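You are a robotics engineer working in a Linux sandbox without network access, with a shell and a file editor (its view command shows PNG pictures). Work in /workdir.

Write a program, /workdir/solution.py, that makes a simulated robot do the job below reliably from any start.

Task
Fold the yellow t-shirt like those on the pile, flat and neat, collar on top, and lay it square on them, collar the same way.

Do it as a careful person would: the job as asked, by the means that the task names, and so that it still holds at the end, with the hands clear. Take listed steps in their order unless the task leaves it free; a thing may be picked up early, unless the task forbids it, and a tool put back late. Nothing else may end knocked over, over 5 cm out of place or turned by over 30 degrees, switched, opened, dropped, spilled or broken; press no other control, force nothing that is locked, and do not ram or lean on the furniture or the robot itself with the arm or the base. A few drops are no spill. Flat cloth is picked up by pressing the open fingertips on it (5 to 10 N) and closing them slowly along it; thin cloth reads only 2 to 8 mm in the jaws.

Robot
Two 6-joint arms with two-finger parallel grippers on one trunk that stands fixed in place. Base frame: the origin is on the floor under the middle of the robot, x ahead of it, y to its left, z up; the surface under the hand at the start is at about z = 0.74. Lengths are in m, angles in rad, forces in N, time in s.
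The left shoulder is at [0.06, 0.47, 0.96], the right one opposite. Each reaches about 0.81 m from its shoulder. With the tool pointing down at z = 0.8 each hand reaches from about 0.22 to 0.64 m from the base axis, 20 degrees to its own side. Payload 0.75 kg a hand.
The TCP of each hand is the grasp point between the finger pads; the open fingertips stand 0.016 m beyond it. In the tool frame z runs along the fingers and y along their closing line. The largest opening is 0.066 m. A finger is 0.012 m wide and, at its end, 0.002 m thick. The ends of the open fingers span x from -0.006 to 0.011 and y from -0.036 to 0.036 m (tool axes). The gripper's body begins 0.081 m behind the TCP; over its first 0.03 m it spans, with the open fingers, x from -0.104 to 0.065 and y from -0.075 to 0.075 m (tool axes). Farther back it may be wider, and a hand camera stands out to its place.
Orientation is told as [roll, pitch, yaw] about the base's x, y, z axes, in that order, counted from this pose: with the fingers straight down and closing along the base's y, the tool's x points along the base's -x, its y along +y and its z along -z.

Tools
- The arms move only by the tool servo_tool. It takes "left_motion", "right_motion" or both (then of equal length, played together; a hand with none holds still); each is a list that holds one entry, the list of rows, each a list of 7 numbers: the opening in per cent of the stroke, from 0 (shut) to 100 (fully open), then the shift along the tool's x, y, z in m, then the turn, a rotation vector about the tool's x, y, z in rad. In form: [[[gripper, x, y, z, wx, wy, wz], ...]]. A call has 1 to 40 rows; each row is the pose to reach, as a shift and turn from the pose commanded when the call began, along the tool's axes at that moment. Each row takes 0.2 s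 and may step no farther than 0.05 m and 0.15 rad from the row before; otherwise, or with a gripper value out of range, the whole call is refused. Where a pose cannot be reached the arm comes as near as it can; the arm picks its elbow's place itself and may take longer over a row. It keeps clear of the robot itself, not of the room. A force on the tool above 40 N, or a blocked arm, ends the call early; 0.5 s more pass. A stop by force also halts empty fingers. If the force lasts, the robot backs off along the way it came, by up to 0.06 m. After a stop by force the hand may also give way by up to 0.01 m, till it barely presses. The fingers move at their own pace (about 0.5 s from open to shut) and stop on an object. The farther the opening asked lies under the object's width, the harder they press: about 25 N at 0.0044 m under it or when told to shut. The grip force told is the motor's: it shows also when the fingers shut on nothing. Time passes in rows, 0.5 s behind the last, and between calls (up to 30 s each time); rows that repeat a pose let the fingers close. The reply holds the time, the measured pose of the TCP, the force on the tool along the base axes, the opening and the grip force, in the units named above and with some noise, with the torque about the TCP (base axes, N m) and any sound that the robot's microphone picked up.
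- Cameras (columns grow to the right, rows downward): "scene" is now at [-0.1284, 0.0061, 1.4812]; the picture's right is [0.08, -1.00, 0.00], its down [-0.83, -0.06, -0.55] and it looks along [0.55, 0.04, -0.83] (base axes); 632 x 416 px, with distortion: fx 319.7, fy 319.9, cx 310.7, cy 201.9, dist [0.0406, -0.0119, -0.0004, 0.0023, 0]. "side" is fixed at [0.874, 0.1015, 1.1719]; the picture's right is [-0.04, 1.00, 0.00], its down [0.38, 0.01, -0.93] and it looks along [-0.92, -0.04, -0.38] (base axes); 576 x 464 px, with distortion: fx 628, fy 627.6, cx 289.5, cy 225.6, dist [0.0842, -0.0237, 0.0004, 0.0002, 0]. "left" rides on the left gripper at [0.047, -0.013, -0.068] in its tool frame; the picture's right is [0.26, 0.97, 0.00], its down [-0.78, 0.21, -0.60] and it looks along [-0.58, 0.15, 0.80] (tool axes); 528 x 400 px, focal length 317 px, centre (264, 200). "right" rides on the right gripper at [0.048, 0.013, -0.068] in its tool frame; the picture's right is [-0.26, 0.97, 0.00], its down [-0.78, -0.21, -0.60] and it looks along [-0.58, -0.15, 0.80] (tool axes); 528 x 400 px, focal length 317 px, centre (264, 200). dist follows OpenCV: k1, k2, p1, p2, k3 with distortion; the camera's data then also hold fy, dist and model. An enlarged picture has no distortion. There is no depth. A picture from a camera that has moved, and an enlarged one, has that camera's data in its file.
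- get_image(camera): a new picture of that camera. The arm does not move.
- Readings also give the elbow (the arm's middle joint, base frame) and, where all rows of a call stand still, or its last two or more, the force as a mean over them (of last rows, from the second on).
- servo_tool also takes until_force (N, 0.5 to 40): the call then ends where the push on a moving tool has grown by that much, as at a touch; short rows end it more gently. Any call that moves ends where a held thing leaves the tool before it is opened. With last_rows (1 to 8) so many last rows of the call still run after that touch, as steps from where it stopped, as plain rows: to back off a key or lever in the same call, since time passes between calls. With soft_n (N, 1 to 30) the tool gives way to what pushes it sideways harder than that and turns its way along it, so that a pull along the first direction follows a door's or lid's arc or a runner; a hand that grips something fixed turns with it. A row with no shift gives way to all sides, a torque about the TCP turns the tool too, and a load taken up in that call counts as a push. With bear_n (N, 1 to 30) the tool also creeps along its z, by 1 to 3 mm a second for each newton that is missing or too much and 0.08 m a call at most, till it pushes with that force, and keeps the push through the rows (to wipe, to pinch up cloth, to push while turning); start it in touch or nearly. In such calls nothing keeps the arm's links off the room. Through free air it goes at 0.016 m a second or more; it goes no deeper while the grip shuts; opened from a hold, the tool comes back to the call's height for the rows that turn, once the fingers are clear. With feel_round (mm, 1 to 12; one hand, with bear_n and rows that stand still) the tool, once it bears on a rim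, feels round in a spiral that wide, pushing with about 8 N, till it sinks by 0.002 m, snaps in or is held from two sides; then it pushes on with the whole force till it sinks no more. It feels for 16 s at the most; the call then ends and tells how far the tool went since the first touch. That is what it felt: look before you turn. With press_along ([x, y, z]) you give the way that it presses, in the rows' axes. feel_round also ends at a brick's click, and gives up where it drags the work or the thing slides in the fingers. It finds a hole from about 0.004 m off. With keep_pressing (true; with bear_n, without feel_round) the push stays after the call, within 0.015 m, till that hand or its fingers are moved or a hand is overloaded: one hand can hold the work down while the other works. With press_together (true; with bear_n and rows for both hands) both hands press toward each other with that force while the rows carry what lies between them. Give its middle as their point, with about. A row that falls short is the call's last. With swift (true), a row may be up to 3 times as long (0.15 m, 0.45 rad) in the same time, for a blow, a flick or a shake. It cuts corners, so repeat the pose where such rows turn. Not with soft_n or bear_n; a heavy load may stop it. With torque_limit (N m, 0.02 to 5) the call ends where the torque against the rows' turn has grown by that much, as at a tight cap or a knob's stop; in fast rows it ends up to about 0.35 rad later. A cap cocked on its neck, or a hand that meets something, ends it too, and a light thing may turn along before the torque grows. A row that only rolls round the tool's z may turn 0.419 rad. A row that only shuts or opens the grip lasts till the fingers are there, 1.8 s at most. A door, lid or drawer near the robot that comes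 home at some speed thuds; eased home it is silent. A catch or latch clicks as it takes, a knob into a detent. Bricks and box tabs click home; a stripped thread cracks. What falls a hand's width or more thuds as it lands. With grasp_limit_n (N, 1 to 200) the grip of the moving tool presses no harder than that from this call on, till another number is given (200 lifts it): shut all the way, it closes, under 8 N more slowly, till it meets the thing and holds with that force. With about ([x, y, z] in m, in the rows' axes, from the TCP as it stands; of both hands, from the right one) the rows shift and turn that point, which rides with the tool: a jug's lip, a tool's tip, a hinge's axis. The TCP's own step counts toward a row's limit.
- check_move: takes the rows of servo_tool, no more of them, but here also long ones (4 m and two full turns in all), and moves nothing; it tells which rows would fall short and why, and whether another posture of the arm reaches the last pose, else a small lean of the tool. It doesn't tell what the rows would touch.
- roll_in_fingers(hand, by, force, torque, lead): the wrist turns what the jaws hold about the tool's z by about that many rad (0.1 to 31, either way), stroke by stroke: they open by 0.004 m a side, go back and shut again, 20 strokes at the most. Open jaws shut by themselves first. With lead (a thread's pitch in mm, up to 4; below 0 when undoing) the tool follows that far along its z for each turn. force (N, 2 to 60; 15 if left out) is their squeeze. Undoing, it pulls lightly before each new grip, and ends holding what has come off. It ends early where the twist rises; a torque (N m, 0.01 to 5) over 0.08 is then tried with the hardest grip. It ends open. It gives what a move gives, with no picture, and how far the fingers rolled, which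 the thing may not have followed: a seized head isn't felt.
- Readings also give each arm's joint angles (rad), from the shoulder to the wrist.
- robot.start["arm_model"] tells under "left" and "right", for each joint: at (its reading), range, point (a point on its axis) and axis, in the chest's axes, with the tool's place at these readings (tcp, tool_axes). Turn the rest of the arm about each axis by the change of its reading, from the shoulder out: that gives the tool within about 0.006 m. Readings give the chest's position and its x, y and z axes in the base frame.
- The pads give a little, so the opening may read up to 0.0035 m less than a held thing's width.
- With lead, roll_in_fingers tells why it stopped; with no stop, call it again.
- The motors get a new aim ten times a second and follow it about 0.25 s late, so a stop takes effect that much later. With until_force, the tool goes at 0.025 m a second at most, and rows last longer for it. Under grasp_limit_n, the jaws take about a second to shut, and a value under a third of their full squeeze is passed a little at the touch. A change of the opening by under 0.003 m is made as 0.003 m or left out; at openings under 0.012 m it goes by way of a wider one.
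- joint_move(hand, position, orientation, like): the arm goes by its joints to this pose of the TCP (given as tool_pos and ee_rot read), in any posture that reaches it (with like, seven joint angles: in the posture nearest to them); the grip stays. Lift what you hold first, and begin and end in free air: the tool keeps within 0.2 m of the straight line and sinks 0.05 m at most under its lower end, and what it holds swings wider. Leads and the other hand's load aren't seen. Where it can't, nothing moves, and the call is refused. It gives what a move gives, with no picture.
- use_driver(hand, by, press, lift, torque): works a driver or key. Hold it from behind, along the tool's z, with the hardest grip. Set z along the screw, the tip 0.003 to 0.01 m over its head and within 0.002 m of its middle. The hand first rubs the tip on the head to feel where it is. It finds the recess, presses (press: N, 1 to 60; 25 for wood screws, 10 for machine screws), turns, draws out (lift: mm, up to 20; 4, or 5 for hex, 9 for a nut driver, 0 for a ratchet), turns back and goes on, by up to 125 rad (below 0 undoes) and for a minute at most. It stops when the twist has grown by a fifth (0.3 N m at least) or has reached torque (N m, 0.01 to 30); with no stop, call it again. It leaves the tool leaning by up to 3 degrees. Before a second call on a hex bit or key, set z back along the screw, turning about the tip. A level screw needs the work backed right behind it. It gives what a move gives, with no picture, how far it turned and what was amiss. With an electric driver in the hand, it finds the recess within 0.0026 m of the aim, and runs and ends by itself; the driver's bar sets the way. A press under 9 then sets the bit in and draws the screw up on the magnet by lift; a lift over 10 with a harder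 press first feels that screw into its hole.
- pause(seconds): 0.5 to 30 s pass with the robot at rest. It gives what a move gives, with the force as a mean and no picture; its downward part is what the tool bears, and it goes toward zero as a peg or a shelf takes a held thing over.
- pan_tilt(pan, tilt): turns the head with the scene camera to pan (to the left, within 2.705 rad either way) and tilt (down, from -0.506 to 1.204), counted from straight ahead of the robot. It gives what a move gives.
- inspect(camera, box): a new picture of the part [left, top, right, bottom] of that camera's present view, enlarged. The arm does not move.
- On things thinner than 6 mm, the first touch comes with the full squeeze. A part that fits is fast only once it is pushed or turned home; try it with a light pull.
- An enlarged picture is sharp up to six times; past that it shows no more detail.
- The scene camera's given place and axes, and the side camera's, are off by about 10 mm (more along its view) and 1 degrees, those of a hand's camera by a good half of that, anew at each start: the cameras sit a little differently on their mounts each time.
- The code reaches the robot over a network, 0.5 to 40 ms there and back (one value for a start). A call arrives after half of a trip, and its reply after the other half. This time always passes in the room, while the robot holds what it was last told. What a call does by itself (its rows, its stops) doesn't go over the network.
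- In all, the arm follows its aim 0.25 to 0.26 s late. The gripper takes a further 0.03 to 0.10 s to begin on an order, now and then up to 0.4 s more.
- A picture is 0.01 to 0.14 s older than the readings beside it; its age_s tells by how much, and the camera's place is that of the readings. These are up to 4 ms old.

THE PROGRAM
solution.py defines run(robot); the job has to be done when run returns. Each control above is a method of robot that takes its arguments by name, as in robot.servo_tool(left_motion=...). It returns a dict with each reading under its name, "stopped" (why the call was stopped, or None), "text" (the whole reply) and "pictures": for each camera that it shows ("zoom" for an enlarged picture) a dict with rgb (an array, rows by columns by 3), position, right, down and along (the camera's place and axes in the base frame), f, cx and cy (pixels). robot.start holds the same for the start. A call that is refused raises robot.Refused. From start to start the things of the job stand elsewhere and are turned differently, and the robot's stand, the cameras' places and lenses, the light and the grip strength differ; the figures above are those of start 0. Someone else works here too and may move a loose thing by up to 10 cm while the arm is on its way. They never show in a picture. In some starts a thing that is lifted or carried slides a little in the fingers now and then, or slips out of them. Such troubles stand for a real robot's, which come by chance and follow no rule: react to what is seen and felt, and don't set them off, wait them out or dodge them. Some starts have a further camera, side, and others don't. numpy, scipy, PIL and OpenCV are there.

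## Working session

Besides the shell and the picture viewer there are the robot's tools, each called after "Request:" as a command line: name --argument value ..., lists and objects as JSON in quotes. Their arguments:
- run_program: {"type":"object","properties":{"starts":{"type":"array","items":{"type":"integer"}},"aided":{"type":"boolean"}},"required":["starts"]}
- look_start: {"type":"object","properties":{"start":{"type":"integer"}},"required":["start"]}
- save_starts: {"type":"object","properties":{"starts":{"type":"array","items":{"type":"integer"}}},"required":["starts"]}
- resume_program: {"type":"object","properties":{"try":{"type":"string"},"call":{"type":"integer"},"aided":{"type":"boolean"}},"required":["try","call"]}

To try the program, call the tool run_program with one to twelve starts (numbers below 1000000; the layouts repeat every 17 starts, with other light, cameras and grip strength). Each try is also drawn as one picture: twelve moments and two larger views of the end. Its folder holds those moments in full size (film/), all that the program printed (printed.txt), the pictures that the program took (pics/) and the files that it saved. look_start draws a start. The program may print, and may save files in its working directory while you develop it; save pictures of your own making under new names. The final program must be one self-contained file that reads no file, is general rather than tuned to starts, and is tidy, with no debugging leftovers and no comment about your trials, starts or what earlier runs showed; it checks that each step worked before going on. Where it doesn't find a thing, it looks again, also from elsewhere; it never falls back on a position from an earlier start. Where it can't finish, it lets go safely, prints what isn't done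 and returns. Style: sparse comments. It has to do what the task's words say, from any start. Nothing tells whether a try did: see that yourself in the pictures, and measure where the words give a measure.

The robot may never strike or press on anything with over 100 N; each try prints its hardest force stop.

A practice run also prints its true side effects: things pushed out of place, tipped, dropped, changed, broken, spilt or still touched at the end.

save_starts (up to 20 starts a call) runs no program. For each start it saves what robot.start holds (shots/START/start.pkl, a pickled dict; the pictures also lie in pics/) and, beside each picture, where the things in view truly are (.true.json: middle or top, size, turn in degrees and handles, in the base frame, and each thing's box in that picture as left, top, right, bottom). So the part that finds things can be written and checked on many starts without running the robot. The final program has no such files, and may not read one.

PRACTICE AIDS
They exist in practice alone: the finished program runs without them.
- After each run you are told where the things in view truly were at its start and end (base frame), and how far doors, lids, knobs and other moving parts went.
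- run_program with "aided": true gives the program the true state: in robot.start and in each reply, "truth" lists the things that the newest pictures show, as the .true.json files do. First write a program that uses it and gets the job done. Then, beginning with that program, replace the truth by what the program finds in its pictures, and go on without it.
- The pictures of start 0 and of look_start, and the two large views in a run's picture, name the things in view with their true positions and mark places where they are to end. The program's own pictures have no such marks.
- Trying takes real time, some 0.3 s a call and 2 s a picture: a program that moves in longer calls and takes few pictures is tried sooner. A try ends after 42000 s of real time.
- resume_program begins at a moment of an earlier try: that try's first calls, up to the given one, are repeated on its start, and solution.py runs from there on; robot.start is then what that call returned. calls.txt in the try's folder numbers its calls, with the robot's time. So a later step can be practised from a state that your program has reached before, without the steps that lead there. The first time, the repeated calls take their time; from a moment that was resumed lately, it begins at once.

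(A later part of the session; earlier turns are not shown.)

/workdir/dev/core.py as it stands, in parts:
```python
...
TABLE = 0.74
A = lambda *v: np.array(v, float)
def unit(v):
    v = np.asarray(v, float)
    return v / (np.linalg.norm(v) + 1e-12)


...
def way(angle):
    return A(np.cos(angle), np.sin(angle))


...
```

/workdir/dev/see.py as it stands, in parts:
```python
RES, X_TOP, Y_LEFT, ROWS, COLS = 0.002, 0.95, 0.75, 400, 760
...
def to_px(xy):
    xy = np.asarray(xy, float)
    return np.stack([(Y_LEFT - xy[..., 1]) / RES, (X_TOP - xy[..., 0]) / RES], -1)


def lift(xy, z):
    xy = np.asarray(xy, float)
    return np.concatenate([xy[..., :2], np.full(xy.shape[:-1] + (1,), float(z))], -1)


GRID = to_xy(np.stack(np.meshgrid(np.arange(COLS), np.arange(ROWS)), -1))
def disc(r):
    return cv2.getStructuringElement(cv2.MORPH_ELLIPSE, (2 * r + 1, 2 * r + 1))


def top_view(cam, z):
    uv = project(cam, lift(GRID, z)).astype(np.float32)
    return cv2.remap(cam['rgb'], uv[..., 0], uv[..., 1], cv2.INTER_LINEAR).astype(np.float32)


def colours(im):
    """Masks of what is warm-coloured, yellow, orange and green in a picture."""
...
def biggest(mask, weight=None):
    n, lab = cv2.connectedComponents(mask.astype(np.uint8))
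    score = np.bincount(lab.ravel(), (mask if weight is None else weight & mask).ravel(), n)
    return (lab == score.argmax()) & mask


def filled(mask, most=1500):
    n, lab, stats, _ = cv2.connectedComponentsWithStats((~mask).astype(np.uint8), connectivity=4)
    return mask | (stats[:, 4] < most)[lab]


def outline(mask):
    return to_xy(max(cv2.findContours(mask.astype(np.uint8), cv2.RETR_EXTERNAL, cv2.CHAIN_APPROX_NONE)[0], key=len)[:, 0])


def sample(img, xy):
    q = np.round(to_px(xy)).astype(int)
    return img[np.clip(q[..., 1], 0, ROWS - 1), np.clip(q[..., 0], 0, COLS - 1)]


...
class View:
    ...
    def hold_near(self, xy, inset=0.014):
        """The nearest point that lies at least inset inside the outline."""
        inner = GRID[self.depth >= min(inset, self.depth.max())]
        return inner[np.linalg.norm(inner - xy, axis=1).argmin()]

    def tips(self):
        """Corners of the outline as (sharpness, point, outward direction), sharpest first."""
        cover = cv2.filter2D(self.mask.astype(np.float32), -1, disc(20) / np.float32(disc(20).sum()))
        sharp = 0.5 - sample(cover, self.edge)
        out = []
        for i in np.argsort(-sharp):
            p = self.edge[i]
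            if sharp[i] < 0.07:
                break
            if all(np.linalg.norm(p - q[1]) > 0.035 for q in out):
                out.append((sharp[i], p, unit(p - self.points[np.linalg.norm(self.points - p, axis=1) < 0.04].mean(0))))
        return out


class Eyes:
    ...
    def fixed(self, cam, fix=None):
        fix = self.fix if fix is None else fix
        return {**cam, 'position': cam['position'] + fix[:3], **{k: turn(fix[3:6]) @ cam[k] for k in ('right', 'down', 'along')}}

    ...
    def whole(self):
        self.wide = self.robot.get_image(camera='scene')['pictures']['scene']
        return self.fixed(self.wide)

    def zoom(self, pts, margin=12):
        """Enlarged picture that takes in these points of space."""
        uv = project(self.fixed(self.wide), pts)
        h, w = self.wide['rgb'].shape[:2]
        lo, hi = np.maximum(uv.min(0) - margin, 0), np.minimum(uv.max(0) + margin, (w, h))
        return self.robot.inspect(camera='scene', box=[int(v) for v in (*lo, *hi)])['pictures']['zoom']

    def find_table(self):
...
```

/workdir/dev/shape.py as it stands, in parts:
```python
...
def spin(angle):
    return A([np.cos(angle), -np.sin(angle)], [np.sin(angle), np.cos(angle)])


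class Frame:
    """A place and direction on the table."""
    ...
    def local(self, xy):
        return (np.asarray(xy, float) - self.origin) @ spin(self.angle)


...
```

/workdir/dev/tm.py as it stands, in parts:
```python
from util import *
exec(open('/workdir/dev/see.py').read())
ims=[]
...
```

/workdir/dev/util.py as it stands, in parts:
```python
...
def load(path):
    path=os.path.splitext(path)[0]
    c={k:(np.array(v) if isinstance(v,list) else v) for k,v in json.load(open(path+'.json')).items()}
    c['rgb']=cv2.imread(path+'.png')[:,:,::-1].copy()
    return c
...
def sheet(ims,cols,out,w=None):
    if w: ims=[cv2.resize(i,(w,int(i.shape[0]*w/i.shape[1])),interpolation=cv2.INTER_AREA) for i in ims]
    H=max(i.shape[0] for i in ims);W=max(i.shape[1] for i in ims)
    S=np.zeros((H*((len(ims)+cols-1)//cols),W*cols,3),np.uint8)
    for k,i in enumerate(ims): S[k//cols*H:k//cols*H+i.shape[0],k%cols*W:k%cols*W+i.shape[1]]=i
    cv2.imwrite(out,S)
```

View /workdir/dev/s.png

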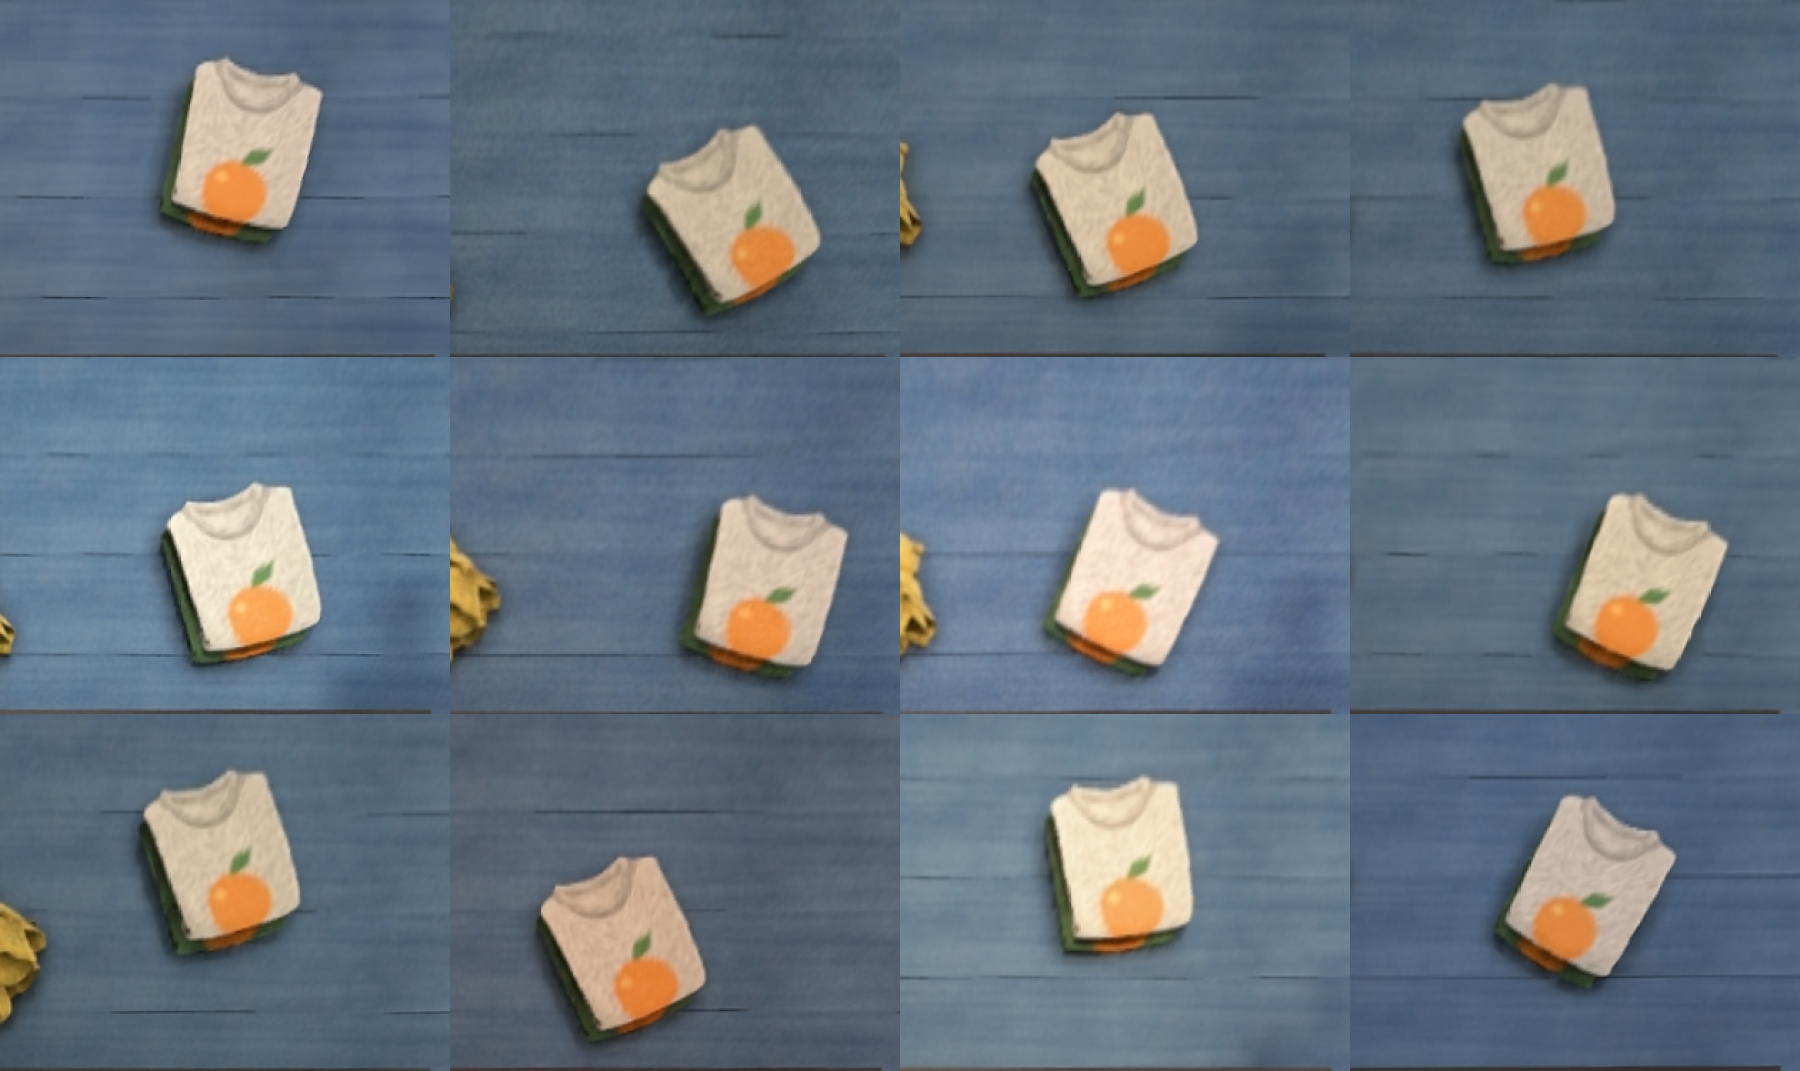

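```bash
cd /workdir/dev; cat >> shape.py <<'E'


class Pile:
    """The top shirt of the pile: its frame points from its middle to its collar."""

    def __init__(self, im, table, z):
        self.z = z
        warm, yellow, orange, _ = colours(im)
        red = im[..., 0]
        pale = table & ~warm & (im.min(2) > 0.72 * im.max(2)) & (red > 0.6 * np.percentile(red[table & ~warm], 99.5))
        pale = biggest(opened(pale, 4))
        self.found = pale.sum() * RES ** 2 > 0.012
        if self.found:
            top = table & ((red > 0.7 * np.median(red[pale])) & (~warm | near_to(orange, 5)))
            self.mask = opened(filled(biggest(opened(top, 2), pale)), 7)
            self.frame, self.size = rectangle(self.mask)
            mark = self.frame.local(GRID[orange & self.mask])
            self.found = len(mark) > 100 and self.size.min() > 0.14 and self.size.max() < 0.3
        if self.found:
            if mark[:, 0].mean() > 0:
                self.frame = Frame(self.frame.origin, self.frame.angle + np.pi)
            self.corners = self.frame(BOX * self.size)

    def gap(self, xy):
        return np.linalg.norm(np.maximum(abs(self.frame.local(xy)) - self.size / 2, 0), axis=-1)


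BOX = A([0.5, 0.5], [-0.5, 0.5], [-0.5, -0.5], [0.5, -0.5])


def rectangle(mask):
    """Frame (along the longer side) and size of the rectangle that an area fills."""
    points = GRID[mask]
    best = None
    for angle in np.arange(-np.pi / 2, np.pi / 2, 0.01):
        lo, hi = np.percentile(points[::3] @ spin(angle), (1.5, 98.5), axis=0)
        size = (hi - lo) / 0.97
        if size[0] >= size[1] and (best is None or size.prod() < best[1].prod()):
            best = Frame(spin(angle) @ (lo + hi) / 2, angle), size
    return best
E
python3 - <<'E'
s=open('/workdir/dev/see.py').read()
s=s.replace('''def top_view(''','''def opened(mask, r):
    return cv2.morphologyEx(mask.astype(np.uint8), cv2.MORPH_OPEN, disc(r)) > 0


def near_to(mask, r):
    return cv2.dilate(mask.astype(np.uint8), disc(r)) > 0


def top_view(''')
s=s.replace('''    def tips(self):''','''    def hold_across(self, xy, yaw, half, rim=0.004):
        """The nearest point about which both fingertips, half apart to either side, stand on the cloth."""
        side = half * way(yaw + np.pi / 2)
        room = np.minimum(sample(self.depth, self.points + side), sample(self.depth, self.points - side))
        inner = self.points[(room >= min(rim, room.max())) & (self.depth[self.mask] >= min(0.012, self.depth.max()))]
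        return inner[np.linalg.norm(inner - xy, axis=1).argmin()] if len(inner) else self.hold_near(xy)

    def outward(self, xy):
        near = np.linalg.norm(self.points - xy, axis=1)
        return unit(xy - self.points[near < near.min() + 0.05].mean(0))

    def farthest(self, xy):
        return self.edge[np.linalg.norm(self.edge - xy, axis=1).argmax()]

    def nearest(self, xy):
        return self.edge[np.linalg.norm(self.edge - xy, axis=1).argmin()]

    def tips(self):''')
s+='''
    def pile(self, z):
        table = self.table & (GRID[..., 0] > 0.22)
        pile = Pile(top_view(self.whole(), z), table, z)
        if pile.found:
            closer = Pile(top_view(self.fixed(self.zoom(lift(pile.corners, z), 16)), z), table, z)
            pile = closer if closer.found else pile
        return pile
'''
open('/workdir/dev/see.py','w').write(s)
E
cat > pt.py <<'E'
from util import *
exec(open('see.py').read()); exec(open('shape.py').read())
for k in range(12):
    d=f'/workdir/runs/006_start{k}'
    f=sorted(glob.glob(d+'/pics/*_scene.png'))[1:]; c=load(f[1])
    e=Eyes.__new__(Eyes); e.fix=np.array(json.load(open(d+'/v01_one.json'))['fix']); e.whole=lambda:e.fixed(c); e.find_table()
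    t=time.time(); p=Pile(top_view(e.fixed(c),0.782),e.table&(GRID[...,0]>0.22),0.782); t=time.time()-t
    T=[t for t in json.load(open(f[1][:-4]+'.true.json'))['things'] if 'white' in t['name']] if os.path.exists(f[1][:-4]+'.true.json') else [t for t in json.load(open(f'/workdir/shots/{k}/pics/000_scene.true.json'))['things'] if 'white' in t['name']]
    print(k,p.found,p.size.round(3),p.frame.origin.round(3),round(np.degrees(p.frame.angle),1),T and (((p.frame.origin-T[0]['centre'][:2])*1000).round(),round(np.degrees(p.frame.angle)-90-T[0]['yaw'],1)),round(t,2))
E
python3 pt.py
```

```text
0 False [1.198 0.066] [ 0.876 -0.045] -90.0 (array([369., 353.]), np.float64(-77.0)) 0.1
1 False [1.153 0.065] [ 0.818 -0.095] 89.3 [] 0.09
2 False [1.189 0.066] [ 0.876 -0.137] -90.0 (array([446., 222.]), np.float64(-112.0)) 0.1
3 False [1.177 0.068] [ 0.874 -0.095] 89.3 (array([398., 226.]), np.float64(74.3)) 0.1
4 False [1.202 0.068] [ 0.873 -0.135] -90.0 (array([461., 263.]), np.float64(-105.0)) 0.1
5 False [1.19  0.068] [ 0.867 -0.139] 89.9 (array([472., 364.]), np.float64(104.9)) 0.1
6 False [1.204 0.07 ] [ 0.874 -0.128] -90.0 (array([475., 258.]), np.float64(-66.0)) 0.1
7 False [1.2   0.068] [ 0.875 -0.132] 89.9 (array([481., 339.]), np.float64(112.9)) 0.1
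8 False [1.194 0.067] [ 0.876 -0.135] 89.3 (array([364., 229.]), np.float64(72.3)) 0.1Traceback (most recent call last):
  File "/workdir/dev/pt.py", line 9, in <module>
    print(k,p.found,p.size.round(3),p.frame.origin.round(3),round(np.degrees(p.frame.angle),1),T and (((p.frame.origin-T[0]['centre'][:2])*1000).round(),round(np.degrees(p.frame.angle)-90-T[0]['yaw'],1)),round(t,2))
                    ^^^^^^
AttributeError: 'Pile' object has no attribute 'size'
```

```bash
cd /workdir/dev; cat > tt.py <<'E'
from util import *
exec(open('see.py').read()); exec(open('shape.py').read())
ims=[]
for k in range(12):
    d=f'/workdir/runs/006_start{k}'
    f=sorted(glob.glob(d+'/pics/*_scene.png'))[1:]; c=load(f[1])
    e=Eyes.__new__(Eyes); e.fix=np.array(json.load(open(d+'/v01_one.json'))['fix']); e.whole=lambda:e.fixed(c); e.find_table()
    im=top_view(e.fixed(c),0.74)[:,:,::-1].astype(np.uint8).copy()
    cv2.polylines(im,[to_px(outline(e.table)).astype(np.int32)],True,(0,0,255),2); ims.append(im)
sheet(ims,3,'s.png',600)
E
python3 tt.py
```

```text
(no output)
```

View /workdir/dev/s.png

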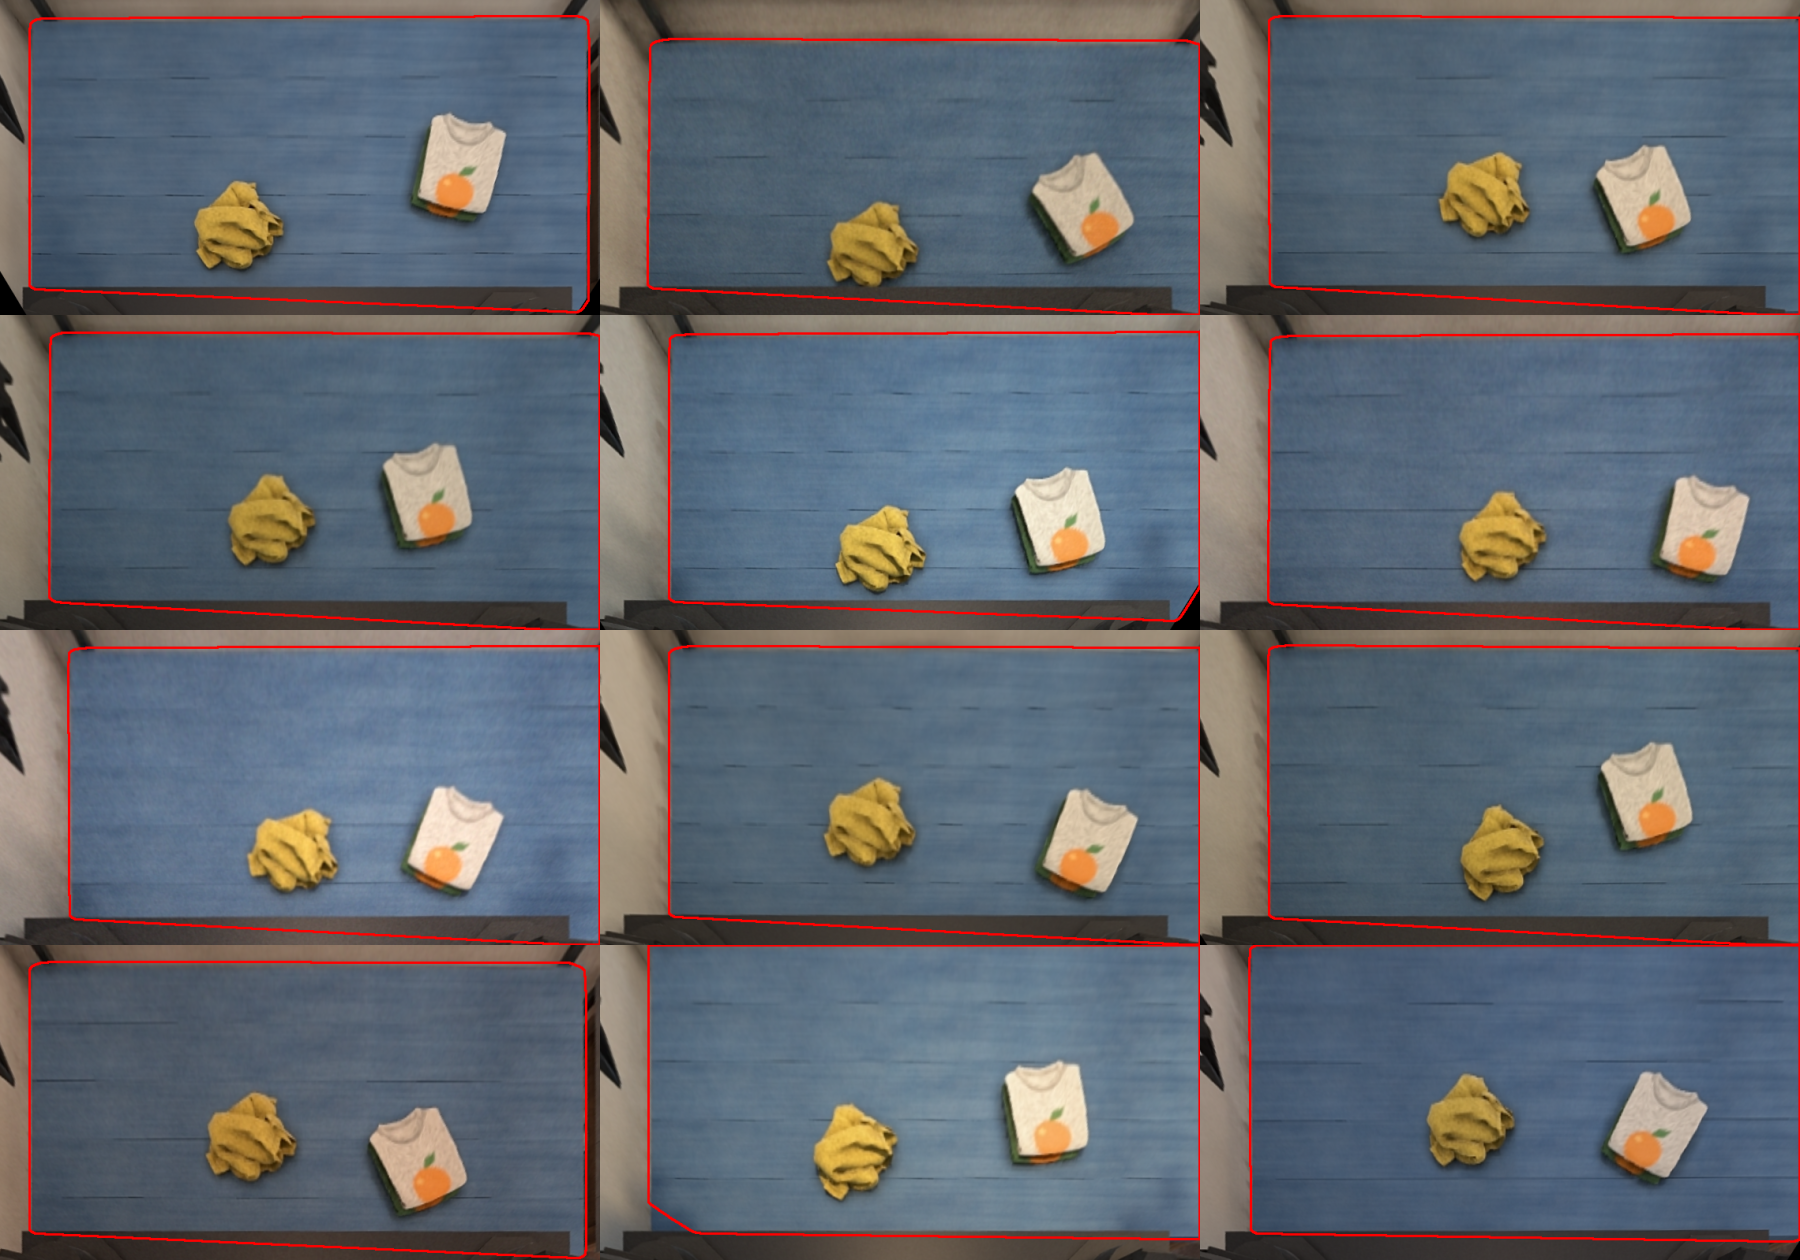

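```bash
cd /workdir/dev; python3 - <<'E'
s=open('/workdir/dev/see.py').read()
s=s.replace('''    def pile(self, z):
        table = self.table & (GRID[..., 0] > 0.22)
''','''    def over_table(self, z):
        """Where things of this height are seen against the table."""
        eye = self.fixed(self.wide)['position']
        behind = eye[:2] + (GRID - eye[:2]) * (eye[2] - TABLE) / (eye[2] - z)
        return sample(~near_to(~self.table, 8), behind) & (GRID[..., 0] > 0.205)

    def pile(self, z):
        table = self.over_table(z)
''')
open('/workdir/dev/see.py','w').write(s)
s=open('pt.py').read().replace("e.table&(GRID[...,0]>0.22)","e.over_table(0.782)").replace("e.find_table()","e.find_table(); e.wide=c")
open('pt.py','w').write(s)
E
python3 pt.py
```

```text
0 True [0.207 0.174] [ 0.498 -0.393] -13.2 (array([-9.,  5.]), np.float64(-0.2)) 0.09
1 True [0.209 0.171] [ 0.403 -0.452] 30.9 [] 0.1
2 True [0.207 0.171] [ 0.424 -0.358] 22.3 (array([-6.,  1.]), np.float64(0.3)) 0.1
3 True [0.207 0.172] [ 0.466 -0.32 ] 16.6 (array([-10.,   1.]), np.float64(1.6)) 0.1
4 True [0.207 0.173] [ 0.406 -0.397] 17.7 (array([-6.,  1.]), np.float64(2.7)) 0.1
5 True [0.206 0.174] [ 0.384 -0.498] -14.9 (array([-11.,   5.]), np.float64(0.1)) 0.1
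6 True [0.206 0.173] [ 0.392 -0.378] -23.5 (array([-7.,  8.]), np.float64(0.5)) 0.11
7 True [0.206 0.172] [ 0.385 -0.463] -23.0 (array([-9.,  8.]), np.float64(0.0)) 0.11
8 True [0.208 0.171] [ 0.503 -0.366] 18.9 (array([-9., -2.]), np.float64(1.9)) 0.11Traceback (most recent call last):
  File "/workdir/dev/pt.py", line 9, in <module>
    print(k,p.found,p.size.round(3),p.frame.origin.round(3),round(np.degrees(p.frame.angle),1),T and (((p.frame.origin-T[0]['centre'][:2])*1000).round(),round(np.degrees(p.frame.angle)-90-T[0]['yaw'],1)),round(t,2))
                    ^^^^^^
AttributeError: 'Pile' object has no attribute 'size'
```

```bash
cd /workdir/dev; python3 - <<'E'
s=open('/workdir/dev/shape.py').read()
s=s.replace("im.min(2) > 0.72 * im.max(2)","im.min(2) > 0.62 * im.max(2)")
s=s[:s.index('def rectangle')]+'''def rectangle(mask):
    """Frame (along the longer side) and size of the rectangle that an area fills."""
    points = GRID[mask]
    angles = np.arange(-np.pi / 2, np.pi / 2, 0.01)
    spans = np.array([np.diff(np.percentile(points[::3] @ spin(a), (2, 98), axis=0), axis=0)[0] for a in angles])
    angle = angles[np.argmin(spans.prod(1) + (spans[:, 0] < spans[:, 1]))]
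    lo, hi = np.percentile(points @ spin(angle), (0.2, 99.8), axis=0)
    return Frame(spin(angle) @ (lo + hi) / 2, angle), hi - lo + 2 * RES
'''
open('/workdir/dev/shape.py','w').write(s)
E
python3 pt.py
```

```text
0 True [0.216 0.181] [ 0.499 -0.393] -13.8 (array([-8.,  5.]), np.float64(-0.8)) 0.09
1 True [0.22  0.178] [ 0.403 -0.452] 32.0 [] 0.1
2 True [0.214 0.178] [ 0.424 -0.357] 22.3 (array([-6.,  2.]), np.float64(0.3)) 0.1
3 True [0.215 0.179] [ 0.467 -0.319] 14.9 (array([-9.,  2.]), np.float64(-0.1)) 0.1
4 True [0.216 0.179] [ 0.407 -0.397] 17.7 (array([-5.,  1.]), np.float64(2.7)) 0.1
5 True [0.215 0.18 ] [ 0.385 -0.499] -12.7 (array([-10.,   4.]), np.float64(2.3)) 0.11
6 True [0.215 0.179] [ 0.392 -0.378] -23.0 (array([-7.,  8.]), np.float64(1.0)) 0.1
7 True [0.215 0.179] [ 0.386 -0.462] -23.0 (array([-8.,  9.]), np.float64(0.0)) 0.1
8 True [0.216 0.178] [ 0.504 -0.365] 17.7 (array([-8., -1.]), np.float64(0.7)) 0.1
9 True [0.215 0.179] [ 0.382 -0.295] 24.0 (array([-5.,  0.]), np.float64(-1.0)) 0.1
10 False [1.238 0.07 ] [ 0.918 -0.079] 89.9 (array([412., 286.]), np.float64(81.9)) 0.11
11 False [1.216 0.064] [ 0.92  -0.086] -90.0 (array([453., 306.]), np.float64(-61.0)) 0.11
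```

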